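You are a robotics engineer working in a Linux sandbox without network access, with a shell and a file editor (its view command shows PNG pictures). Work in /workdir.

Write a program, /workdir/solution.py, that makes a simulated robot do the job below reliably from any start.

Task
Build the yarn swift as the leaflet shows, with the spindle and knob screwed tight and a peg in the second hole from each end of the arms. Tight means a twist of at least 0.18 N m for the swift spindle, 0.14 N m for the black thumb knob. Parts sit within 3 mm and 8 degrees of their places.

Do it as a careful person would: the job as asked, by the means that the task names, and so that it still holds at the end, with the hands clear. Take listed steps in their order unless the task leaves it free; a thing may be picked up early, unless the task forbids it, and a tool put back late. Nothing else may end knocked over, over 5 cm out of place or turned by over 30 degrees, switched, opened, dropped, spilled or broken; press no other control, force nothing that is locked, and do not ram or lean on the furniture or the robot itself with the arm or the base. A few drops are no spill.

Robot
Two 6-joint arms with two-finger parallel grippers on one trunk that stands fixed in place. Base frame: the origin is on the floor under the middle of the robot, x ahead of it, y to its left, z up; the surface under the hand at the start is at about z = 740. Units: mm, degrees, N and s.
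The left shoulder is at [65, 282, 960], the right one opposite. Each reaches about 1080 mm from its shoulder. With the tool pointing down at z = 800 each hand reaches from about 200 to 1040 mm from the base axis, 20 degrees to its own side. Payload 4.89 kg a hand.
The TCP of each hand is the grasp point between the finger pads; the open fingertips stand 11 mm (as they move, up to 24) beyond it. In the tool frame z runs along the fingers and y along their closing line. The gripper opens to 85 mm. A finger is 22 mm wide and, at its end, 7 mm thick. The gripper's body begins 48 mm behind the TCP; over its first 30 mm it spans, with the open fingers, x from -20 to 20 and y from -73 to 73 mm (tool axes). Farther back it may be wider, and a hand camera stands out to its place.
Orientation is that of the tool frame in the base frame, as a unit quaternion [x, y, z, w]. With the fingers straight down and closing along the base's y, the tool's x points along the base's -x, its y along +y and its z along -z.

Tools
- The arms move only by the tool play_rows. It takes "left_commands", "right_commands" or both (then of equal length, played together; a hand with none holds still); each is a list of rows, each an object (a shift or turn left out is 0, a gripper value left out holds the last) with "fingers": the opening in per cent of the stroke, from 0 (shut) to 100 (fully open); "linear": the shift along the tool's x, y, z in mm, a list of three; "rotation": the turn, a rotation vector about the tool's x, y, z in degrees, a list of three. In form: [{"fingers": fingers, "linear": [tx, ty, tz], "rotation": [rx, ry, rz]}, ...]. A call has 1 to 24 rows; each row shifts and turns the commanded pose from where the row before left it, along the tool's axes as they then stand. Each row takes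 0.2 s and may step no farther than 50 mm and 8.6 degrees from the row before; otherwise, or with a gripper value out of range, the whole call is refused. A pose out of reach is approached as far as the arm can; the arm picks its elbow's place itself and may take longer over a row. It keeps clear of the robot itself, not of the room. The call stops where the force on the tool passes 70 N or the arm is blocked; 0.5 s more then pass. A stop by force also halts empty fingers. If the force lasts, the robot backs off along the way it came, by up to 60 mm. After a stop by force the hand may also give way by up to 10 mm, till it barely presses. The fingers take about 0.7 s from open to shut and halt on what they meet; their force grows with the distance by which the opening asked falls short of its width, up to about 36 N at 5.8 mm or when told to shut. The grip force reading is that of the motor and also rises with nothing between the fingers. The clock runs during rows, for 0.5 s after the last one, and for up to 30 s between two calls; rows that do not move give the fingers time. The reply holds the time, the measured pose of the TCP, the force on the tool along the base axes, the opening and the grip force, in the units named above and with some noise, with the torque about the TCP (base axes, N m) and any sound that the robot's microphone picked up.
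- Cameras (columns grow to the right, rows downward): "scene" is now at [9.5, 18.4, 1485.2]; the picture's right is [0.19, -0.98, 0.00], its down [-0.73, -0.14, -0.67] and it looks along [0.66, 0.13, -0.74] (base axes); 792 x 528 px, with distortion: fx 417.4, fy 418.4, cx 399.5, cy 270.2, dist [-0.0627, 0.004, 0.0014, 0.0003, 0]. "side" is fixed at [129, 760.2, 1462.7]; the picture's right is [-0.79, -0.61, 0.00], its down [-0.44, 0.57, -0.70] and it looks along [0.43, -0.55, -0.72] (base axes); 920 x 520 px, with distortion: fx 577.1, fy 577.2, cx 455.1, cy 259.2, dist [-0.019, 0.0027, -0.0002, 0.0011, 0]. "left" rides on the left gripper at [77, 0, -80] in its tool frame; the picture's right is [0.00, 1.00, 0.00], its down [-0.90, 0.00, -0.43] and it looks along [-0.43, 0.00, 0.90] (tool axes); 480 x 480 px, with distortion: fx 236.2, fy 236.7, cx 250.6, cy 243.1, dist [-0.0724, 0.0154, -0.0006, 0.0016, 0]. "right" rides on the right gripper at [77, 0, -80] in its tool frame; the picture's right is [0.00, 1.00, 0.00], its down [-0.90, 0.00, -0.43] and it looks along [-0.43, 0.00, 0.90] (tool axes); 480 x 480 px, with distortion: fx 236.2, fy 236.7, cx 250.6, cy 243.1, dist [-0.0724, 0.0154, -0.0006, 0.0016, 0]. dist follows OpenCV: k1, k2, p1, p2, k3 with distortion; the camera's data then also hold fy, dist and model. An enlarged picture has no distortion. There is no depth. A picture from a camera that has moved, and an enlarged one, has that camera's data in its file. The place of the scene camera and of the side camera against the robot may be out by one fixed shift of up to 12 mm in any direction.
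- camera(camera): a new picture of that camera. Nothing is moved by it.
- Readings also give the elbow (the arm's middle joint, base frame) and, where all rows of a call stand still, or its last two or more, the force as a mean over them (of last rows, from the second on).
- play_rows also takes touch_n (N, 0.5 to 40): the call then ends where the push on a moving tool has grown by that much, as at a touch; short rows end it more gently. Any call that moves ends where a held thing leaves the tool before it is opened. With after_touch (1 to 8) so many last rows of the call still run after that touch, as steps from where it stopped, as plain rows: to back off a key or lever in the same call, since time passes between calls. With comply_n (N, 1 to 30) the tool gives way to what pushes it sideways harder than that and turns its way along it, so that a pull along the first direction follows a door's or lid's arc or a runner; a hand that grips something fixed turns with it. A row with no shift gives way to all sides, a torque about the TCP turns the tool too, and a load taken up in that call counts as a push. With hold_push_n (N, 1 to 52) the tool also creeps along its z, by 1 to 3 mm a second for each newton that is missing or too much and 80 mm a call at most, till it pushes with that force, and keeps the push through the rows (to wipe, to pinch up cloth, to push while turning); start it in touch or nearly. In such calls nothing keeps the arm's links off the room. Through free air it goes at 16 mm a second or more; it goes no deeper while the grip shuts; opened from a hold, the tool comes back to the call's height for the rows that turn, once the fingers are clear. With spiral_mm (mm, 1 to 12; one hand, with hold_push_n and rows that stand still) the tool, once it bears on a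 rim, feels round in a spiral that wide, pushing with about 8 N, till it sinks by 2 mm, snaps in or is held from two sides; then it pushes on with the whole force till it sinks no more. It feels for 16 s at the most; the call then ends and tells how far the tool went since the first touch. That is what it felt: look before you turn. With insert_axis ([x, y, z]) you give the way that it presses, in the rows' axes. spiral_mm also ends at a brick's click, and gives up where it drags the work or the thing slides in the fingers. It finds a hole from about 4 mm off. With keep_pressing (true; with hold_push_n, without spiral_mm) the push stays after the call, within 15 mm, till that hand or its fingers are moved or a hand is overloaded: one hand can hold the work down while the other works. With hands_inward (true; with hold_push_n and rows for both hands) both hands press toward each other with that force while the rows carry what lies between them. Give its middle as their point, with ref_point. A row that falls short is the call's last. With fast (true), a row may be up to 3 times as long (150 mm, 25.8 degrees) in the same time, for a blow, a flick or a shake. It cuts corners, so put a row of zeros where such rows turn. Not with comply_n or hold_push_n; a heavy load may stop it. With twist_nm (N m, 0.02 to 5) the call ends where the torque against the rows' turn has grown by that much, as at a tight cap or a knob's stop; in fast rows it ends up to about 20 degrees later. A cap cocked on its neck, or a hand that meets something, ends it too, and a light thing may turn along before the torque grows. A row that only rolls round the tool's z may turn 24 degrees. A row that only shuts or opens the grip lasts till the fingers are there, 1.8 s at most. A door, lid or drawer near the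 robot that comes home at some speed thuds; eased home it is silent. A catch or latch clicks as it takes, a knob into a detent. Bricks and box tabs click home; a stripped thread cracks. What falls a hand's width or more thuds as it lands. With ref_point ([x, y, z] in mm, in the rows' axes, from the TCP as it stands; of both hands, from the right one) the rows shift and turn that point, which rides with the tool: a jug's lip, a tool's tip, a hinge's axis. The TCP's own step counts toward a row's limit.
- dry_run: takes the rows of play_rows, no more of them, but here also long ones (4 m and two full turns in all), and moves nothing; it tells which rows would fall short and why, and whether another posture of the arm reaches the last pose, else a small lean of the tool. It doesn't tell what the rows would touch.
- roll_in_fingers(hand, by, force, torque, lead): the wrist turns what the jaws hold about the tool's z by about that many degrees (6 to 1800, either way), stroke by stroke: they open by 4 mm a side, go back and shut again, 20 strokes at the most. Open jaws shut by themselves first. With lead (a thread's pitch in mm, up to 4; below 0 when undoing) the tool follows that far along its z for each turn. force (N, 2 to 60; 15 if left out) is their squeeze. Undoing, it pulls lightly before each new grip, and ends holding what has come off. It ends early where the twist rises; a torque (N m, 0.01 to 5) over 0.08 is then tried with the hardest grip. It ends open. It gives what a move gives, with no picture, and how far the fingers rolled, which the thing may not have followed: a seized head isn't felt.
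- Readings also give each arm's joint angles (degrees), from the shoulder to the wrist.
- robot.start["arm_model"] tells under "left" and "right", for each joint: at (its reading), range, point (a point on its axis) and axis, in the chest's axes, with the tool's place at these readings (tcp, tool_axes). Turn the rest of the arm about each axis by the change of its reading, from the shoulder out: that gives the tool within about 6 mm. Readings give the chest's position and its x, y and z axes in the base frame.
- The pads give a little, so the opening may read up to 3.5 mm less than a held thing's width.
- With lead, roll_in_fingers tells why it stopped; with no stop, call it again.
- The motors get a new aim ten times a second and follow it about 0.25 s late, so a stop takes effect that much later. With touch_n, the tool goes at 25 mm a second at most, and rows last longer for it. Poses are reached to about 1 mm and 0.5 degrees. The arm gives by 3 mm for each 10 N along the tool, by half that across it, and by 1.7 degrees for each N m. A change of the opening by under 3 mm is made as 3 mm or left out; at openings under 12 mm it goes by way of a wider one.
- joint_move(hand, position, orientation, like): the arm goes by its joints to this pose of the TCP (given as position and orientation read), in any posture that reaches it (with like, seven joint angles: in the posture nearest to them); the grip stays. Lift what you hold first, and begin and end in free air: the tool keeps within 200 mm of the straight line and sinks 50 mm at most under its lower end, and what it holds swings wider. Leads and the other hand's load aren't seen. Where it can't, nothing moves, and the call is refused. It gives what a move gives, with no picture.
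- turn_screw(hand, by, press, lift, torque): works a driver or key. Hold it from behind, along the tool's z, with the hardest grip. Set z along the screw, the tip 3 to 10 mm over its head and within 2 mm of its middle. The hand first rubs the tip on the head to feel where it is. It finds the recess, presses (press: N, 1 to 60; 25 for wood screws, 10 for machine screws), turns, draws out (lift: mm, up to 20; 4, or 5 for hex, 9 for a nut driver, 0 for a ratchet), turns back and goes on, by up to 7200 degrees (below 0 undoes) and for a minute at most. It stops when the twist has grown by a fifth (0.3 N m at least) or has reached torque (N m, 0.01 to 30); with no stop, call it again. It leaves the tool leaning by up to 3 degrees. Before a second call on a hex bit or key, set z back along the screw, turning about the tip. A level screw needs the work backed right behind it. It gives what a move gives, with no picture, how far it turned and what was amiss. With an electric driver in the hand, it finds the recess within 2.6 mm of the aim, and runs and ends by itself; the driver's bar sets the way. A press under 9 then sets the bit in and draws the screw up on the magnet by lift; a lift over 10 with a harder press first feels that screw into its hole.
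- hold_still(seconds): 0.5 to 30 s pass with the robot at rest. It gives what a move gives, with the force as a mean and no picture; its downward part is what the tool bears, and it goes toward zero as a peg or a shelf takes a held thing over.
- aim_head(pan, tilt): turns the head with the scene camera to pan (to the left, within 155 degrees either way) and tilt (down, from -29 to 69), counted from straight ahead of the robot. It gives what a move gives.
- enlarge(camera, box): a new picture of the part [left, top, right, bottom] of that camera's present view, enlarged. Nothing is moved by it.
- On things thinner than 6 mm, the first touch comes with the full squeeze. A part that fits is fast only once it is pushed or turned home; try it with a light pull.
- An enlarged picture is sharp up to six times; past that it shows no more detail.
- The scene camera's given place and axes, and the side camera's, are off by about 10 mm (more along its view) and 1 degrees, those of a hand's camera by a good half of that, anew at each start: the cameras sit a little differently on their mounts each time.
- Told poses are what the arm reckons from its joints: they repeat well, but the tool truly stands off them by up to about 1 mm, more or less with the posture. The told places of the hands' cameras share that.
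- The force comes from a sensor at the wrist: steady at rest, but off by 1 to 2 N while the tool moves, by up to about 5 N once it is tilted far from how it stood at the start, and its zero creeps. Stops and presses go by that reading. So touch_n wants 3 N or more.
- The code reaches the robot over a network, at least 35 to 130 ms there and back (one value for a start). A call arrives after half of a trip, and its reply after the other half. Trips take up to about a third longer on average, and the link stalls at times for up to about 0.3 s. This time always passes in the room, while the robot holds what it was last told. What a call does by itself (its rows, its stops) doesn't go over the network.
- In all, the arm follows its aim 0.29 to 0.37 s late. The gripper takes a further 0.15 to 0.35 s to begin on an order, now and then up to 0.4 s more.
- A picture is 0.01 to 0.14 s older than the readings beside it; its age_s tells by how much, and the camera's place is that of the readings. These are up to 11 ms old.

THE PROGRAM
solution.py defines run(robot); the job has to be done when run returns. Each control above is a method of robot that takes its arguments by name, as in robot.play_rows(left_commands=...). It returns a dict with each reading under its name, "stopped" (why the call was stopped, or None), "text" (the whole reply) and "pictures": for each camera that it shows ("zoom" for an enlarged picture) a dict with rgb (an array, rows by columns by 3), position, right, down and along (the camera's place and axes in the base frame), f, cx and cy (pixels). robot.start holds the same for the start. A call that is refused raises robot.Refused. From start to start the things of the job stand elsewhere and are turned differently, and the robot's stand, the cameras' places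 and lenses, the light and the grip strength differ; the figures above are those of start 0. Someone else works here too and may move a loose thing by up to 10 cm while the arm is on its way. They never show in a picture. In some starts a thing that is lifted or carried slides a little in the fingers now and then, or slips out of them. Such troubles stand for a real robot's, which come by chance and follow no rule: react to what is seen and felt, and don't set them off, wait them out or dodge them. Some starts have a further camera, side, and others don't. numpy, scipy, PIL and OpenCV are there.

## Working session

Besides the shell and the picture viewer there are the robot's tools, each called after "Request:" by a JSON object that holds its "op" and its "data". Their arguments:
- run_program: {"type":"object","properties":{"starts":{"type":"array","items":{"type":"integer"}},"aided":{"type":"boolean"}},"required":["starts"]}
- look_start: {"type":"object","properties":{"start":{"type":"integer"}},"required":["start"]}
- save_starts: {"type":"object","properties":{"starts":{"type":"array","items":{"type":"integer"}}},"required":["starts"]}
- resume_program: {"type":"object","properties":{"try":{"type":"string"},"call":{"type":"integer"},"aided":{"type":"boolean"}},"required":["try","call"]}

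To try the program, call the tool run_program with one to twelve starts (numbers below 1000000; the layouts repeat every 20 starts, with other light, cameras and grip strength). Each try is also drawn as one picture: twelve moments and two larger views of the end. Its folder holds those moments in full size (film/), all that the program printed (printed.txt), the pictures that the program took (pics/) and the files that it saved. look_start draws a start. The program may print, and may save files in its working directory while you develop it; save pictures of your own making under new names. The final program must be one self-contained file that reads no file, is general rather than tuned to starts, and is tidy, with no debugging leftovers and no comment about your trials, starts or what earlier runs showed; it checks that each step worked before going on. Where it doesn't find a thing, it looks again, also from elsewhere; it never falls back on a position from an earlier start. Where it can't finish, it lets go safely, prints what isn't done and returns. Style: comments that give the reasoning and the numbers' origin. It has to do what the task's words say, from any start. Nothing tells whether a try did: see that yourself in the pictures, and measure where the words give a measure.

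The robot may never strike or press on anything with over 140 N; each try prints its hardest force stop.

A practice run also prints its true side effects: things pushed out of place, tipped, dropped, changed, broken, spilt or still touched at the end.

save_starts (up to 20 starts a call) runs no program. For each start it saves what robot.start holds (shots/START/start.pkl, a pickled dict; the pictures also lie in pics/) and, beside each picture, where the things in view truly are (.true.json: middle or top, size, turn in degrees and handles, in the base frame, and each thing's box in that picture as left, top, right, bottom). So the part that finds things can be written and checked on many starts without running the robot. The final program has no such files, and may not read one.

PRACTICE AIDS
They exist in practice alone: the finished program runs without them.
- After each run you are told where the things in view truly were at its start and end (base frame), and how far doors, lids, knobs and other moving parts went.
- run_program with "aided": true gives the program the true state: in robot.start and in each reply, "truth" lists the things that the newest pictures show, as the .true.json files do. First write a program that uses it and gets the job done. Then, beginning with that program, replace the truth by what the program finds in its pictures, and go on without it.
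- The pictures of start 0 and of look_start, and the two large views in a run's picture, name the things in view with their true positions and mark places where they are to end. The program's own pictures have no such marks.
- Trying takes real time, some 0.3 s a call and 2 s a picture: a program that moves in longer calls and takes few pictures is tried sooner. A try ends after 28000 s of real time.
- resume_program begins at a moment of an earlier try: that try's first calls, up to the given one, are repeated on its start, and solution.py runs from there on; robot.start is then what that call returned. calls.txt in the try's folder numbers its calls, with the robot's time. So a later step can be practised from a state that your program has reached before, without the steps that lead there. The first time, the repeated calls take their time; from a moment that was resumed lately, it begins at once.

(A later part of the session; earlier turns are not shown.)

```bash
cd /workdir && sed -n 1,300p src/f_job.py
```

```text
# ------------------------------------------------------------------ building

# Heights of the parts' undersides in the finished swift: sums of the parts'
# heights, the half-laps sharing one level.
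SEATS = {part: TABLE + height for part, height in (
    (NOTCHED_FOOT, 0), (CROSS_FOOT, 0), (SPINDLE, 2), (SPACER, 40), (RING, 62),
    (PALE_ARM, 71), (DARK_ARM, 71), (WASHER, 89), (KNOB, 99), (PEG, 73))}
FEET_TOP, ARMS_TOP, ROD_TOP = TABLE + 24, TABLE + 89, TABLE + 110

# How each part goes in, in heights of its underside: where it meets the swift,
# where it is safely engaged and would fall home by itself, and how low it is
# carried.  mark is the feature aimed at, and touch the force that ends the way.
Way = namedtuple("Way", "mouth engaged end mark touch")
WAYS = {part: Way(ROD_TOP, ROD_TOP - 8, SEATS[part], ROD_TIP, 5) for part in (SPACER, RING, PALE_ARM, WASHER)}
WAYS[CROSS_FOOT] = Way(FEET_TOP, FEET_TOP - 15, SEATS[CROSS_FOOT], None, 5)
WAYS[DARK_ARM] = Way(ROD_TOP, ROD_TOP - 17, SEATS[DARK_ARM], ROD_TIP, 5)  # its bore begins 9 up, over its notch
WAYS[SPINDLE] = Way(FEET_TOP, FEET_TOP - 7, SEATS[SPINDLE] + 5, FOOT_HOLE, 4)
WAYS[KNOB] = Way(ROD_TOP, ROD_TOP - 1.5, SEATS[KNOB] + 6.5, ROD_TIP, 4)
WAYS[PEG] = Way(ARMS_TOP, ARMS_TOP - 11, SEATS[PEG] + 1, PEG_HOLE, 4)

# Both threads (M6 and M8) take six turns.  The twist aimed at is about twice
# the task's figure, since the wrist's reading includes friction.  The base holds
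# 0.034 N m on the table for each newton of weight and press, which sets the press.
Thread = namedtuple("Thread", "pitch needed aim press")
THREADS = {SPINDLE: Thread(1.0, 0.18, 0.40, 10.0), KNOB: Thread(1.25, 0.14, 0.29, 5.0)}
TURNS = 6
STROKE_YAWS = 145.0, -120.0  # keeps the last joint inside its range of 175 either way


class Builder(Bench):
    """Puts the swift together."""

    stuck = None              # the pose of a part that has stopped short on the swift
    side_error = np.zeros(3)  # by how much the waiting left camera is off at the swift

    # ---- the place to build on

    def sight_foot(self):
        """The notched foot as well as a camera that is not yet calibrated can see it."""
        sightings = []
        for hand, place in self.lookouts(NOTCHED_FOOT):
            sightings += self.survey(hand, place, BARS)[1][NOTCHED_FOOT]
            merit, pose = max(sightings, key=lambda pair: pair[0], default=(0, None))
            if merit > TRUE_BAR:
                break
        if merit < LIKELY:
            raise GiveUp("the notched foot is nowhere to be seen")
        return upright(at_height(pose.p, TABLE + 1), pose.yaw)

    def choose_site(self):
        """The place on the bare table with the most room for the cross of arms."""
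        foot = self.loose[NOTCHED_FOOT][0]
        view, _ = self.survey(self.left, (min(foot.p[0], 650) - 20, foot.p[1], TABLE + 400), BARS)
        free = look_up(view.mask("table"), view.project(self.GROUND)) > 0.5
        # The foot's own place counts as free, with the strip that its height hides.
        u, v, _ = np.moveaxis(np.abs(foot.inverse().points(self.GROUND)), 2, 0)
        free |= (u < NOTCHED_FOOT.length / 2 + 18) & (v < NOTCHED_FOOT.width / 2 + 16)
        self.relief[free & (self.relief != BOARD)] = 0
        # Lying diagonally, the cross needs the least width between the boards.
        span = int(PALE_ARM.length / 2 / np.sqrt(2) / self.CELL)
        cross = np.eye(2 * span + 1, dtype=np.uint8)
        room = cv2.erode(room_in(free, self.CELL), cross | cross[::-1])
        # 25 mm of room is a must and 60 is plenty; in between, room is traded
        # for the right hand's reach, which ends near 880.
        far = np.linalg.norm((self.GROUND - self.right.base)[..., :2], axis=-1)
        merit = (3 * np.minimum(room, 25) + 0.3 * np.minimum(room, 60) + 0.05 * room
                 - 0.5 * np.maximum(far - 800, 0) - 0.06 * np.linalg.norm(self.GROUND - [520, 0, TABLE], axis=-1))
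        best = np.unravel_index(merit.argmax(), merit.shape)
        if room[best] < 15:
            raise Trouble("there is no room on the table to build")
        return self.GROUND[best]

    # ---- the swift so far

    def note(self, part, pose):
        """Records a part in the swift; all the others share its axis."""
        self.built[part] = pose
        for other, known in self.built.items():
            self.built[other] = Pose(at_height(pose.p, known.p[2]), known.R)

    def check(self, hand, part, spread=8.0, spin=8.0):
        """Measures a part of the swift again in its seat; tells whether it is there."""
        known = self.built[part]
        pose, quality = fit(part, [hand.view_of(part, known)], known,
                            (spread, spread, 0, 0, 0, 0 if part.round else spin), effort=int(300 * spread))
        if quality > GOOD:
            self.note(part, pose)
        return quality > GOOD

    def look_over(self, hand, part):
        """Looks at a part of the swift from above, and from farther if it has shifted."""
        for height, spread, spin in ((110, 8, 8), (220, 30, 45)):
            self.hover(hand, Pose(self.built[part].points(Z * part.height) + [45, 0, height], downward()))
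            if self.check(hand, part, spread, spin):
                return True
        return False

    def follow_feet(self):
        """Notes how far the feet have turned along with a screw, which is clockwise."""
        foot = self.built[NOTCHED_FOOT]
        self.post()
        pose, quality = fit(NOTCHED_FOOT, [self.left.view(foot.p, 330)], foot @ upright((0, 0, 0), -35),
                            (5, 5, 0, 0, 0, 42), effort=6000)
        if quality > 0.25:
            for part, across in ((NOTCHED_FOOT, 0), (CROSS_FOOT, 90)):
                self.built[part] = upright(foot.p, pose.yaw + across)

    def is_seated(self, part, seat, slack=3.0):
        """Whether two views show a part in its seat; if so, it is recorded there."""
        hand, lean = self.hand_for(part), 0 if part.round else 6
        self.built[part] = seat
        for _ in range(2):
            known = self.built[part].shifted(Z * 3)
            pose, quality = fit(part, self.stereo(hand, part, known), known,
                                (8, 8, 11, lean, lean, lean), effort=6000)
            if quality > GOOD or not self.look_over(hand, part):
                break
        del self.built[part]
        if quality <= GOOD:
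            return False
        askew = not part.round and abs(wrap(pose.yaw - seat.yaw, 180)) > 4.5
        if abs(pose.p[2] - seat.p[2]) > slack or pose.tilt > 5.5 or askew:
            self.stuck = pose
            return False
        self.note(part, upright(at_height(pose.p, seat.p[2]), pose.yaw))
        return True

    # ---- setting parts in

    def watch(self, front, hole, mark):
        """Measures the lower end of a held spindle or peg from two sides; tells whether it could.

        The hand's own picture, `front`, shows how it stands between the pads, where
        a tapered peg has a degree of play, but cannot tell a tilt toward itself from
        a slide.  The left camera can; it is first lined up on the hole, which
        cancels its errors.
        """
        hand, side = self.right, self.left.view(hole.p + Z * 30, 110)
        seen, quality = fit(mark, [side], hole, (7, 7, 0, 0, 0, 0), Pose(hole.p, side.camera.R), effort=2000)
        if quality > GOOD:
            self.side_error = seen.p - hole.p
        side.camera = side.camera.shifted(-self.side_error)
        pose, play = hand.load, 1.5 if hand.part is PEG else 0
        # The first fit allows for a slide and a pivot on the pads, 55 mm up the part.
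        # With its height known, the sharper picture has the last word on its place.
        for view, spread, pivot, effort in ((side, (4, 0, 12, 0, 13, 0), 55, 15000),
                                            (front, (3, 3, 0, play, 0, 0), 20, 3000),
                                            (side, (3.5, 0, 2, 0, 2, 0), 20, 2000),
                                            (front, (1.2, 1, 0, 0, 0, 0), 20, 300)):
            pose, quality = fit(hand.part.lower_end(42), [view], pose, spread,
                                Pose(pose.points(Z * pivot), hand.pose.R), effort)
            if quality < GOOD:
                return False
        hand.held = hand.pose.inverse() @ pose
        return True

    def aim(self, hand, below, goal):
        """The held part's pose in the mouth, from a last look; None if that shows something amiss."""
        part, way = hand.part, WAYS[hand.part]
        if not part.tall:
            hand.measure_grip()
            if not self.check(hand, below):
                return None
        mouth = Pose(at_height(goal().p, way.mouth), goal().R)
        if not way.mark:
            return mouth
        spread, front = 6 if part.tall else 2.5, hand.view(mouth.p, 60)
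        seen, quality = fit(way.mark, [front], mouth, (spread, spread, 0, 0, 0, 0), effort=1200)
        if part.tall:
            return seen if quality > GOOD and self.watch(front, seen, way.mark) else None
        return seen if quality > 0.4 else mouth

    def approach(self, hand, below, goal, yaw, shift, spin=0.0):
        """Lines the held part up just over its mouth; goal() is reckoned from the part `below`."""
        part = hand.part
        # A disc or a bar is first held to one side, where it does not hide its target.
        aside = turn(Z * yaw) @ ([0, 0, 0] if part.tall else [45, 0, 0] if part.round else [0, 55, 0])
        for _ in range(4):
            over = Pose(at_height(goal().p, WAYS[part].mouth + 25) + aside, goal().R)
            self.hover(hand, hand.holding_pose(over, yaw))
            mouth = self.aim(hand, below, goal)
            if mouth:
                mouth = mouth.shifted(shift) @ upright((0, 0, 0), spin)
                hand.go(hand.holding_pose(mouth.shifted(Z * 15), yaw))
                hand.land(mouth.p + Z * 8)
                return
            if not self.look_over(hand, below):
                raise GiveUp(f"the {below.name} is no longer in its place")
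        raise Trouble(f"the place for the {part.name} cannot be made out")

    def insert(self, part, below, goal, yaw=0.0):
        """Lowers the held part into the swift under a touch guard."""
        hand, way = self.hand_for(part), WAYS[part]
        # Should it meet the rim, it tries round about; the first steps lie
        # along the tool's x, in which the camera judges the part least well.
        for dx, dy, spin in ((0, 0, 0), (0, 0, 0), (1.5, 0, 1), (-1.5, 0, -1), (0, 1.5, 0), (0, -1.5, 0),
                             (3, 0, 2), (-3, 0, -2)):
            self.approach(hand, below, goal, yaw, turn(Z * yaw) @ [dx, dy, 0], spin)
            # Slowly through the mouth and onto the seat; a disc goes faster in between.
            for z, step in ((way.mouth - 6, 1.2), (way.end + 4, 4.0 if part.round else 1.2), (way.end, 1.0)):
                z = max(z, way.end)
                if hand.load.p[2] > z + 0.8 and hand.lower(z, step, touch_n=way.touch):
                    break
            if hand.load.p[2] < way.engaged:
                return
            print(f"the {part.name} stopped {hand.load.p[2] - way.end:.0f} mm short; trying again")
            hand.lower(way.mouth + 14, 3.0)
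        raise Trouble(f"the {part.name} does not go in")

    def insert_peg(self, arm, end, yaw):
        """Eases the held peg into its hole, to 1 mm over its seat.

        The loose arms tip under 0.6 N at the hole, far below any touch guard, and
        if they snap back, or a peg drops in askew, all pegs are shaken out.  So
        the left camera watches the next hole in the arm for any sag.  The peg is
        aimed a little outward: a tipping arm moves its hole that way, and frees itself.
        """
        hand, way = self.right, WAYS[PEG]
        station = end * (161 if self.built[arm].R[1, 0] * end > 0 else 95)  # the neighbour on the camera's side

        def neighbour(known):
            view = self.left.view(known.p, 110)
            return fit(PEG_HOLE, [view], known, (6, 0, 8, 0, 0, 0), upright(known.p, view.camera.yaw), effort=1500)[0]

        self.post(*self.built[arm].points([[end * SECOND_HOLE, 0, arm.height], [station, 0, arm.height]]))
        for outward in (0.25, 0.35, 0.7, -0.3, 0.25, 1.1, -0.7, 0.25):
            self.approach(hand, arm, lambda: self.hole(arm, end), yaw, self.built[arm].R @ X * end * outward)
            level = neighbour(self.built[arm].moved([station, 0, arm.height]).shifted(self.side_error))
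            for z in (way.mouth - 4.2, way.mouth - 8, way.mouth - 11.6, way.end):
                # Rows of nearly 4 mm move every joint, so the peg does not wander.
                touched = hand.lower(z, 4.3, touch_n=way.touch)
                # The arms tip over the ring's edge, 20 mm from their middle.
                sag = (level.p - neighbour(level).p)[2] * (SECOND_HOLE - 20) / (abs(station) - 20)
                if touched or abs(sag) > 0.8:
                    hand.lower(hand.load.p[2] + max(sag, 1.0), 0.7)
                    break
            if hand.load.p[2] < way.engaged:
                return
            print("the peg catches in its hole; trying again")
            hand.lower(way.mouth + 2, 1.0)
            hand.lower(way.mouth + 14, 4.0)
        raise Trouble("the peg does not go in")

    def attempt(self, part, place, is_there, lean=0.0):
        """Fetches a part, places it and looks for it in its place, anew after any trouble."""
        hand = self.hand_for(part)
        for _ in range(8):
            stuck, self.stuck, carried = self.stuck, None, False
            try:
                if stuck:
                    grasps = self.standing_grasps(part, stuck, lean)
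                    self.pick(part, stuck, self.plan_grasp(hand, part, stuck, grasps))
                else:
                    self.fetch(part, lean)
                carried = True
                place()
            except Trouble as trouble:
                print(f"{trouble}; starting this step again")
                if isinstance(trouble, Slipped):
                    self.lost[part] = self.working.pose.p
                self.recover(self.working)
                self.use(hand)
            if carried or stuck:
                left_at = hand.pose.p
                if is_there():
                    return
                print(f"the {part.name} is not in its place")
                self.lost.setdefault(part, left_at)
        raise GiveUp(f"the {part.name} could not be fitted")

    def recover(self, hand):
        """Puts back what the hand still holds, and raises the hand."""
        part = hand.part
        try:
            if part:
                hand.go(hand.pose.shifted(Z * 15), 5.0)
                self.set_down(hand, *hand.origin)
                self.note_loose(part, hand.origin[0])
        except Trouble as trouble:
            print(trouble)
        hand.open(hand.width + 14)
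        hand.go(Pose(at_height(hand.pose.p, max(hand.pose.p[2], TABLE + 230)), hand.pose.R), 20.0)

    def retry(self, action):
        for _ in range(4):
            try:
                return action()
            except Trouble as trouble:
                print(f"{trouble}; trying again")
                last = trouble
        raise GiveUp(str(last))

    # ---- screwing

    def run_down(self, part, turns):
        """Spins a screw down in strokes of the wrist until it seats, in about that many turns.

        The twist stop of 0.07 N m lies under the 0.1 at which the thin rod slips
```

```bash
cd /workdir && sed -n 301,600p src/f_job.py; cat src/z_debug.py; cat dev/drop.py
```

```text
        in the fingers.
        """
        hand, pitch, (width, (level,)) = self.right, THREADS[part].pitch, GRIPS[part]

        def grip(turned):
            z = SEATS[part] + pitch * max(turns - turned, 0) + level + reach(width)
            return Pose(at_height(self.built[part].p, z), downward(yaw_of(hand.pose)))

        hand.open(width + 20)
        self.travel(hand, Pose(at_height(self.built[part].p, ROD_TOP + 60), downward()))
        if hand.go(grip(0), 4.0, touch_n=6):
            raise Trouble(f"the fingers cannot get round the {part.name}")
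        turned = 0.0
        while turned < turns + 1.5:
            hand.go(grip(turned), 5.0)
            hand.play(hand.roll(STROKE_YAWS[0]) + [{}, {"fingers": 0}])
            if abs(hand.width - width) > 3:
                raise Trouble(f"the {part.name} is not between the fingers")
            # Half a millimetre more than the thread's lead keeps about 2 N on it.
            hand.play([{"linear": [0, 0, 0.75 * pitch + 0.5]}])
            # A stop takes 0.3 s, so the last strokes are slow; one that comes
            # well before the seat can be there is only a jolt.
            last = turned > turns - 1.0
            for _ in range(3):
                stopped = hand.play(hand.roll(STROKE_YAWS[1], 11.5 if last else 23), twist_nm=0.07 if last else 0.12)
                stroke = (STROKE_YAWS[0] - yaw_of(hand.pose)) / 360
                seated = stopped and turned + stroke > turns - 0.15
                if seated or not stopped:
                    break
            turned += max(stroke, 0.3)
            hand.open(width + 12)
            if seated:
                break
        self.lift_off()

    def lift_off(self):
        """Raises the open right hand over the rod and turns it back."""
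        hand = self.right
        hand.go(Pose(at_height(hand.pose.p, ROD_TOP + 55), hand.pose.R), 20.0)
        hand.go(Pose(hand.pose.p, downward(yaw_of(hand.pose))))
        hand.play(hand.roll(0.0))

    def tighten(self, part):
        """Twists a seated screw tight while pressing the base down; returns the twist."""
        hand, thread, known = self.right, THREADS[part], self.built[part]
        if part is SPINDLE:
            # By its knurled collar; the hand leans so that the rod passes the palm.
            # The fingers' lower corners are then 3.5 mm over the feet.
            width, centre, pitch, inset, give = 25.2, known.points(Z * 36), -25, 6.5, 2.2
        else:
            width, centre, pitch, inset, give = 30, known.points(Z * 10), 0, 6.0, 3.0
        tool = backed(Pose(centre, downward(90, pitch)), reach(width) - inset)
        hand.open(width + 16)
        self.travel(hand, Pose(at_height(tool.p, ROD_TOP + 45), tool.R))
        hand.settle(tool.shifted(Z * 20))
        if hand.go(tool, 3.0, touch_n=6):
            raise Trouble(f"the fingers cannot get round the {part.name}")
        force, torque = np.mean([(hand.feel(), hand.torque) for _ in range(2)], axis=0)
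        hand.shut()
        twists, best, total = [0.0], 0.0, 0.0
        # It ends at the aim; or if nothing resists; or once the fingers slip round,
        # whereby they creep down and would come to rub on what lies below.
        while best < thread.aim and total < (66 if best > 0.09 else 24) and hand.pose.p[2] > tool.p[2] - give:
            missing = np.clip(thread.press - (hand.force - force)[2], -6, 8)
            # The arm yields 0.3 mm a newton along the tool and half that across it.
            press = {"linear": (np.array([0.15, 0.15, 0.3]) * (hand.pose.R.T @ (-Z * missing))).tolist()}
            angle = 0 if missing > 4 and len(twists) < 4 else 3 if max(twists[-2:]) > 0.1 else 6
            hand.play([press] + (hand.swing(centre, -angle) if angle else []) + [{}] * 3)
            lever = np.cross(hand.pose.p - centre, hand.force - force) / 1000
            twists.append(float((hand.torque - torque + lever)[2]))
            best, total = max(best, np.mean(twists[-2:])), total + angle
        hand.open(width + 16)
        self.lift_off()
        return best

    # ---- the leaflet's steps

    def lay_foot(self):
        """The notched foot goes to a clear place, notch up; it also serves to calibrate the cameras."""
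        hand = self.left
        self.survey(self.right, (600, -250, TABLE + 440), SMALL)
        # The foot may lie on a board or on the table, so its height is in doubt at first.
        self.retry(lambda: self.calibrate(hand, self.sight_foot(), 3.0))
        self.find(NOTCHED_FOOT)
        site = self.retry(self.choose_site)

        def place():
            yaw = 45.0 if yaw_of(hand.pose) > 0 else -45.0
            # Across first and round afterward, so that its ends sweep over bare table.
            self.travel(hand, hand.pose.shifted((site - hand.load.p) * [1, 1, 0]))
            hand.measure_grip()
            self.set_down(hand, upright(site, yaw), yaw)

        def is_there():
            seated = self.is_seated(NOTCHED_FOOT, upright(site, 45.0 if hand.origin[1] > 0 else -45.0), slack=7.0)
            if seated and np.linalg.norm(self.built[NOTCHED_FOOT].p - site) > 10:
                del self.built[NOTCHED_FOOT]
            return NOTCHED_FOOT in self.built

        self.attempt(NOTCHED_FOOT, place, is_there)
        for hand in (self.right, self.left):
            self.note(NOTCHED_FOOT, self.retry(lambda: self.calibrate(hand, self.built[NOTCHED_FOOT], 0.5)))

    def stack(self, part, below, along=None, across=0.0):
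        """Sets a part onto the swift; a bar lies along or across the bar `along`."""
        def goal():
            return upright(at_height(self.built[below].p, SEATS[part]), self.built[along].yaw + across if along else 0)

        def place():
            self.insert(part, below, goal, 0.0 if part.round else wrap(goal().yaw, 180))
            self.let_go(self.hand_for(part))

        self.attempt(part, place, lambda: self.is_seated(part, goal()))

    def screw_in(self, part, below):
        hand, thread = self.right, THREADS[part]

        def home():
            return upright(at_height(self.built[below].p, SEATS[part]))

        def place():
            nonlocal turns
            self.post()
            # The spindle is held square to the left camera; the knob so that a long stroke follows.
            self.insert(part, below, home, 0.0 if part is SPINDLE else 120.0)
            # The thread is started before letting go, by a short stroke if the hand is slanted.
            start = yaw_of(hand.pose)
            angle = -45 if hand.pose.tilt < 155 else STROKE_YAWS[1] - start
            hand.play(hand.swing(hand.load.p, angle, Z * (thread.pitch * angle / 240 - 0.5)), twist_nm=0.3)
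            turns = TURNS - (start - yaw_of(hand.pose)) / 360
            self.let_go(hand)
            self.lift_off()

        turns = TURNS
        self.attempt(part, place, lambda: self.is_seated(part, home().shifted(Z * turns * thread.pitch), slack=5.0))
        self.note(part, upright(at_height(self.built[part].p, SEATS[part])))
        for tries in range(6):
            try:
                if turns:
                    self.run_down(part, turns)
                twist = self.tighten(part) if self.look_over(hand, part) else 0.0
                self.follow_feet()
                # Weak fingers slip before the aim; after a second go, a fifth to spare will do.
                if twist > (1.2 if tries else 1.6) * thread.needed and self.is_seated(part, home()):
                    print(f"the {part.name} is tight at {twist:.2f} N m")
                    return
                print(f"the {part.name} is not tight yet")
                turns = 0.0 if 0.12 < twist and not self.stuck else 0.2
            except Trouble as trouble:
                print(f"{trouble}; trying again")
                self.recover(hand)
                turns = min(turns, 2.0)
            self.built.setdefault(part, home())
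            self.stuck = None
            self.look_over(hand, part)
        raise GiveUp(f"the {part.name} does not come tight")

    def look_over_arms(self):
        """Measures the cross of arms, which turns freely; only their colours tell the two apart."""
        if not self.look_over(self.right, DARK_ARM):
            raise GiveUp("the arms are no longer in their place")
        view, seen = self.right.view(), self.built[DARK_ARM]

        def likeness(yaw):
            return sum(colour_match(arm, view, seen.p[None], turn(Z * (yaw + across))[None])[0]
                       for arm, across in ((DARK_ARM, 0), (PALE_ARM, 90)))

        yaw = max((seen.yaw, seen.yaw + 90), key=likeness)
        for arm, across in ((DARK_ARM, 0), (PALE_ARM, 90)):
            self.built[arm] = self.built[arm] @ upright((0, 0, 0), wrap(yaw + across - self.built[arm].yaw, 180))
            self.check(self.right, arm, 3, 3)
        self.pegs = {hole: self.hole(*hole) for hole in self.pegs}

    def square_arms(self):
        """Swings the arms back over the feet, as in the leaflet, if they have turned."""
        self.look_over_arms()
        for _ in range(3):
            arm = self.built[PALE_ARM]
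            angle = wrap(self.built[NOTCHED_FOOT].yaw - arm.yaw, 180)
            if abs(angle) < (5 if self.pegs else 3):
                return
            # 55 mm out and with the camera over the knob, the hand clears both knob and pegs.
            ends = [arm @ upright((0, 0, 0), spin) for spin in (0, 90, 180, 270)]
            end = min(ends, key=lambda pose: abs(wrap(pose.yaw + angle / 2 + 45)))
            tool = backed(Pose(end.points([55, 0, 5]), downward(end.yaw)), reach(PALE_ARM.width))
            self.move_swift(Grasp(self.right, tool, PALE_ARM.width, PALE_ARM.width + 16, None, 45),
                            (PALE_ARM, DARK_ARM), angle)
            self.look_over_arms()

    def hole(self, arm, end):
        return upright(at_height(self.built[arm].points(X * end * SECOND_HOLE), SEATS[PEG]))

    def peg_is_in(self, arm, end):
        """Whether a peg stands down in that hole, and at rest; if so, it is recorded.

        The left camera looks first; where something is in its way, the right one.
        """
        hole = self.pegs[arm, end] = self.hole(arm, end)
        self.post(hole.points(Z * 30))
        tops = []
        for _ in range(8):
            view = self.left.view(hole.points(Z * 65), 150)
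            pose, quality = fit(PEG, [view], hole.shifted(self.side_error), (7, 14, 0, 0, 0, 6),
                                Pose(hole.p, view.camera.R), effort=4000)
            tops.append(pose.points(Z * PEG.height))
            if quality < 0.5 or len(tops) > 1 and np.linalg.norm(tops[-1] - tops[-2]) < 0.7:
                break
        else:  # it goes on rocking, and only a new grip will calm it
            self.stuck = self.pegs.pop((arm, end))
            return False
        if quality < 0.5 or abs(pose.p[2] - self.side_error[2] - hole.p[2]) > 2.5 or pose.tilt > 3:
            pose, quality = fit(PEG, self.stereo(self.right, PEG, hole), hole, (10, 10, 16, 14, 14, 0),
                                hole.moved(Z * 16), effort=20000)
            if quality < 0.5 or pose.p[2] - hole.p[2] > 3 or pose.tilt > 5:
                self.stuck = pose if quality > 0.5 else None
                del self.pegs[arm, end]
        return (arm, end) in self.pegs

    def count_pegs(self):
        """Looks whether the pegs that have been set are still in their holes."""
        self.park(self.right)
        for hole in list(self.pegs):
            if not self.peg_is_in(*hole):
                print("a peg has come out of its hole")
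                self.stuck, self.lost[PEG] = None, self.built[KNOB].p

    def set_peg(self, arm, end):
        hand = self.right
        # For a hole beyond the reach of an upright hand the fingers point outward.
        tool = Pose(self.hole(arm, end).p + Z * 125, downward())
        excess = np.linalg.norm(hand.overreach(tool))
        lean = min(np.degrees(excess / 200), 32.0)
        yaw = heading(tool.p - hand.base) if excess else 0.0

        def place():
            self.insert_peg(arm, end, yaw)
            self.let_go(hand)

        def is_there():
            if self.peg_is_in(arm, end):
                return True
            # Whatever upset this peg may have moved the arms and the other pegs.
            self.look_over_arms()
            self.count_pegs()
            return self.peg_is_in(arm, end)

        if PEG not in self.lost or not self.peg_is_in(arm, end):
            self.attempt(PEG, place, is_there, lean)

    def set_pegs(self):
        """The holes farthest from the pegs' board come first, so that no peg is passed over."""
        holes = [(arm, end) for arm in (PALE_ARM, DARK_ARM) for end in (1, -1)]
        self.square_arms()
        for _ in range(5):
            for hole in sorted(holes, key=lambda hole: -self.hole(*hole).p @ [0.3, 1, 0]):
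                if hole not in self.pegs:
                    self.set_peg(*hole)
            self.square_arms()
            self.count_pegs()
            if len(self.pegs) == len(holes):
                return
        raise GiveUp("not all pegs stay in their holes")

    def steps(self):
        return [("lay the notched foot", self.lay_foot),
                ("fit the cross foot", lambda: self.stack(CROSS_FOOT, NOTCHED_FOOT, NOTCHED_FOOT, 90)),
                ("screw in the spindle", lambda: self.screw_in(SPINDLE, CROSS_FOOT)),
                ("slide on the spacer", lambda: self.stack(SPACER, SPINDLE)),
                ("slide on the nylon ring", lambda: self.stack(RING, SPACER)),
                ("slide on the pale arm", lambda: self.stack(PALE_ARM, RING, NOTCHED_FOOT)),
                ("fit the dark arm", lambda: self.stack(DARK_ARM, PALE_ARM, PALE_ARM, 90)),
                ("slide on the washer", lambda: self.stack(WASHER, DARK_ARM)),
                ("screw on the knob", lambda: self.screw_in(KNOB, WASHER)),
                ("set the four pegs", self.set_pegs)]


def run(robot):
    builder = Builder(robot)
    steps = builder.steps()
    for number, (name, step) in enumerate(steps):
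        try:
            step()
            print(f"done: {name}")
        except (GiveUp, Trouble, robot.Refused) as reason:
            print(f"stopped, because {reason}")
            print("not done: " + "; ".join(later[0] for later in steps[number:]))
            break
    for hand in (builder.right, builder.left):
        try:
            builder.recover(hand)
            builder.park(hand)
        except (Trouble, robot.Refused) as reason:
            print(f"the {hand.side} hand stays where it is, because {reason}")


# ---- practice-only instrumentation
import pickle, time, traceback, sys, os
np.set_printoptions(precision=1,suppress=True,linewidth=200)
LOG=open('log.txt','w'); NOW={'t':0,'calls':0,'n':0,'k':0}; FITS=open('fits00.pkl','wb')
def log(*a): 
    _print('%6.1f c%d'%(NOW['t'],NOW['calls']),*a,file=LOG,flush=True)
_print=print
def print(*a):
    log('>>>',*a)
    if not str(a[0]).startswith('done') or 'pegs' in a[0]: _print('%.0f'%NOW['t'],*a)
def pp(p): return '%s tilt %.1f yaw %.1f'%(p.p,p.tilt,p.yaw if p.tilt<45 else heading(p.axis))
_View=View.__init__
def _v(self,picture,mount):
    _View(self,picture,mount); self.raw={k:v for k,v in picture.items() if k!='rgb'}; self.call=NOW['calls']; self.truth=NOW.get('truth',[])
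View.__init__=_v
_correct=View.correct
def _c(self,mount): _correct(self,mount); self.mount=np.array(mount)
View.correct=_c
TRUE={'notched foot':'notched','cross foot':'cross','pale arm':'pale','dark arm':'dark','spacer':'spacer','nylon ring':'ring','brass washer':'washer','thumb knob':'knob','spindle':'spindle','peg':'peg'}
def err(part,pose):
    A=NOW.get('truth',[]); get=lambda k:[t for t in A if k in t['name'].split()]
    if part in (ROD_TIP,FOOT_HOLE,PEG_HOLE):
        P=[np.array(t['centre']) for t in get('spindle' if part is ROD_TIP else 'notched')] if part is not PEG_HOLE else [t['centre']+turn(Z*t['yaw'])@X*s*128 for t in get('pale')+get('dark') for s in (1,-1)]
        return '| ERR %s'%min(((pose.p-p)[:2] for p in P),key=np.linalg.norm) if P else ''
    h={'peg':106,'spindle':108}.get(part.name,part.height)
    c=pose.points(Z*h/2); T=get(TRUE.get(part.name,'#'))
    if not T: return ''
    t=min(T,key=lambda t:np.linalg.norm(c-t['centre']))
    return '| ERR %s tilt %s'%(c-t['centre'],t['tilt'])+('' if part.round else ' dyaw %.1f'%wrap(pose.yaw-t['yaw'],180))
def dump(**d):
    global FITS
    if FITS.tell()>25e6: NOW['k']+=1; FITS=open('fits%02d.pkl'%NOW['k'],'wb')
    pickle.dump(d,FITS); FITS.flush()
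def pack(v): return (v.raw,v.mount,v.call,cv2.imencode('.jpg',v.rgb.astype(np.uint8),[1,97,cv2.IMWRITE_JPEG_SAMPLING_FACTOR,cv2.IMWRITE_JPEG_SAMPLING_FACTOR_444])[1])
_fit=fit
def fit(part,views,guess,spread,frame=None,effort=2500):
    pose,q=_fit(part,views,guess,spread,frame,effort); who=sys._getframe(1).f_code.co_name
    if who not in('spot','calibrate'):
        NOW['n']+=1
        log('  fit#%d'%NOW['n'],who,part.name,'q %.2f'%q,pp(pose),'d',pose.p-guess.p,err(part,pose))
        name=[k+e for k,v in list(globals().items()) if isinstance(v,(Bar,Round)) for e,m in (('',v),('.bare',v.bare)) if m is part] or [part.name.upper()+'.lower_end(42)']
        dump(n=NOW['n'],who=who,part=name[0],views=[pack(v) for v in views],cams=[tuple(v.camera) for v in views],guess=tuple(guess),spread=spread,frame=frame and tuple(frame),pose=tuple(pose),q=q,effort=effort,truth=views[-1].truth)
    return pose,q
_spot=spot
def spot(part,view,level,spread,lying=False,count=4):
    r=_spot(part,view,level,spread,lying,count); log('    spot',part.name,'lying' if lying else '%.0f'%level,['%.2f@%.0f,%.0f'%(m,*middle(part,p).p[:2]) for m,p in r[:5] if m>0.15]); return r
def wrap_method(cls,name,after):
    f=getattr(cls,name)
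    def g(self,*a,**k):
        r=f(self,*a,**k); after(self,r,*a,**k); return r
    setattr(cls,name,g)
def _play(h,r,rows,**o):
    if 'twist_nm' in o or r or len(rows)<7 and rows[-1]=={} and rows[0]!={}: log('      ',h.side[0],o,'STOP' if r else '','p',h.pose.p,'yaw %.1f'%yaw_of(h.pose),'F',h.force,'Tz %.2f w %.1f'%(h.torque[2],h.width))
wrap_method(Hand,'play',_play)
def _survey(b,r,h,p,parts): NOW['n']+=1; log('  survey#%d'%NOW['n'],h.side,h.pose.p); dump(n=NOW['n'],who='survey',views=[pack(r[0])],truth=r[0].truth)
wrap_method(Bench,'survey',_survey)
wrap_method(Hand,'land',lambda h,r,p:(NOW.update(aim=p),log('       land off',h.load.p-p)))
wrap_method(Hand,'lower',lambda h,r,z,step,**o:log('       lower %.1f off'%z,h.load.p-at_height(NOW['aim'],z),'STOP' if r else '',h.force))
wrap_method(Hand,'feel',lambda h,r:log('       feel',r))
wrap_method(Hand,'shut',lambda h,r:log('  shut w',h.width,h.pose.p))
wrap_method(Builder,'follow_feet',lambda b,r:log('  yaws',[(k,t['yaw']) for k in ('notched','pale','spindle','knob') for t in NOW.get('truth',[]) if k in t['name'].split()]))
wrap_method(Bench,'calibrate',lambda b,r,h,f,d:log('  mount',h.side,np.round(h.mount,2).tolist(),pp(r)))
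wrap_method(Bench,'plan_grasp',lambda b,r,h,part,pose,g:log('  no grasp',h.side,part.name,pp(pose)) if r is None else log('  grasp',h.side,part.name,pp(pose),'tool yaw %.0f pitch %.0f'%(yaw_of(r.tool),np.degrees(np.arcsin(r.tool.R[2,0]))),'open',r.opening,'room %.1f'%r.room))
wrap_method(Bench,'move_swift',lambda b,r,g,parts,angle=0,shift=0:log('  MOVED',angle,shift))
wrap_method(Hand,'measure_grip',lambda h,r:log('  held',h.held.p,'axis',h.held.R[:2,2]*57.3))
wrap_method(Builder,'watch',lambda b,r,*a:log('  held',b.right.held.p,'axis',b.right.held.R[:2,2]*57.3))
wrap_method(Builder,'choose_site',lambda b,r:log('  site',r))
wrap_method(Bench,'clear_place',lambda b,r,h:log('  clear place',r))
class Counted:
    def __init__(s,r): s.r=r; s.start=r.start; s.Refused=r.Refused
    def __getattr__(s,n):
        def f(**k):
            r=getattr(s.r,n)(**k); NOW['calls']+=1; NOW['t']=r.get('t',NOW['t'])
            if r.get('truth'): NOW['truth']=r['truth']
            if r.get('stopped') and 'as was asked' not in r['stopped'] and 'torque grew' not in r['stopped']: log('  STOPPED',r['stopped'][:200])
            extra=[l for l in r['text'].split('\n') if n=='play_rows' and not l.startswith(('left','right','t:','chest','head','stopped'))]
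            if extra: log('  TEXT',[e[:200] for e in extra])
            return r
        return f
START=int(os.getcwd().split('start')[-1]) if 'start' in os.getcwd() else -1
_run=run
def run(robot):
    t0=time.time(); c0=time.process_time()
    try: _run(Counted(robot))
    except Exception: log(traceback.format_exc()); raise
    finally: log('real',time.time()-t0,'cpu',time.process_time()-c0)

# ---- practice-only: lets parts fall on the way, to exercise the recovery
def print(*a): log('>>>',*a); str(a[0]).startswith(('stopped','done: set')) and _print('%.0f'%NOW['t'],*a)
G=np.random.default_rng(START+int(time.time())); DROP={'left':None}
CHANCE={NOTCHED_FOOT:.35,CROSS_FOOT:.5,PALE_ARM:.5,DARK_ARM:.5,SPINDLE:.6,SPACER:.6,RING:.6,WASHER:.7,KNOB:.7,PEG:.4}
_attempt=Builder.attempt
def attempt(b,part,place,is_there,lean=0.0):
    DROP['armed']=G.uniform()<CHANCE[part]; DROP['b']=b; DROP['left']=None; _attempt(b,part,place,is_there,lean); DROP['left']=None
Builder.attempt=attempt
def _take(h,r,part,pose):
    if DROP.get('armed'):
        b=DROP['b']; DROP['armed']=False
        far=np.linalg.norm(b.built[NOTCHED_FOOT].p-pose.p) if b.built else 60
        DROP['left']=G.uniform(35 if part.tall else 20,far+40)
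wrap_method(Hand,'take',_take)
_Play=Hand.play
def play(h,rows,**o):
    if h.part and DROP['left'] is not None and not o:
        for k,row in enumerate(rows):
            DROP['left']-=np.linalg.norm(row.get('linear',[0]))
            if DROP['left']<0:
                DROP['left']=None; part=h.part; _Play(h,rows[:k+1]); back=h.pose
                if part.round: twist=[0,G.uniform(-30,50) if not part.tall else G.uniform(-12,12),0]; up=15
                elif G.uniform()<.6: twist=[G.choice([-1,1])*G.uniform(45,70),0,0]; up=90
                else: twist=[0,0,0]; up=0
                top=Pose(h.pose.p+Z*up,turn(Z*G.uniform(-1,1)*(50 if part.round else 0))@h.pose.R@turn(twist))
                while clearance(top,h.boxes(),DROP['b'].obstacles())<15: top=top.shifted(Z*10)
                high=Pose(top.p,back.R); h.go(high); h.go(top)
                h.part=None; _Play(h,[{'fingers':100}]+[{}]*3); h.go(high); log('DROPPED',part.name,h.pose.p,twist)
                raise Slipped(f"the {part.name} was dropped")
    return _Play(h,rows,**o)
Hand.play=play
```

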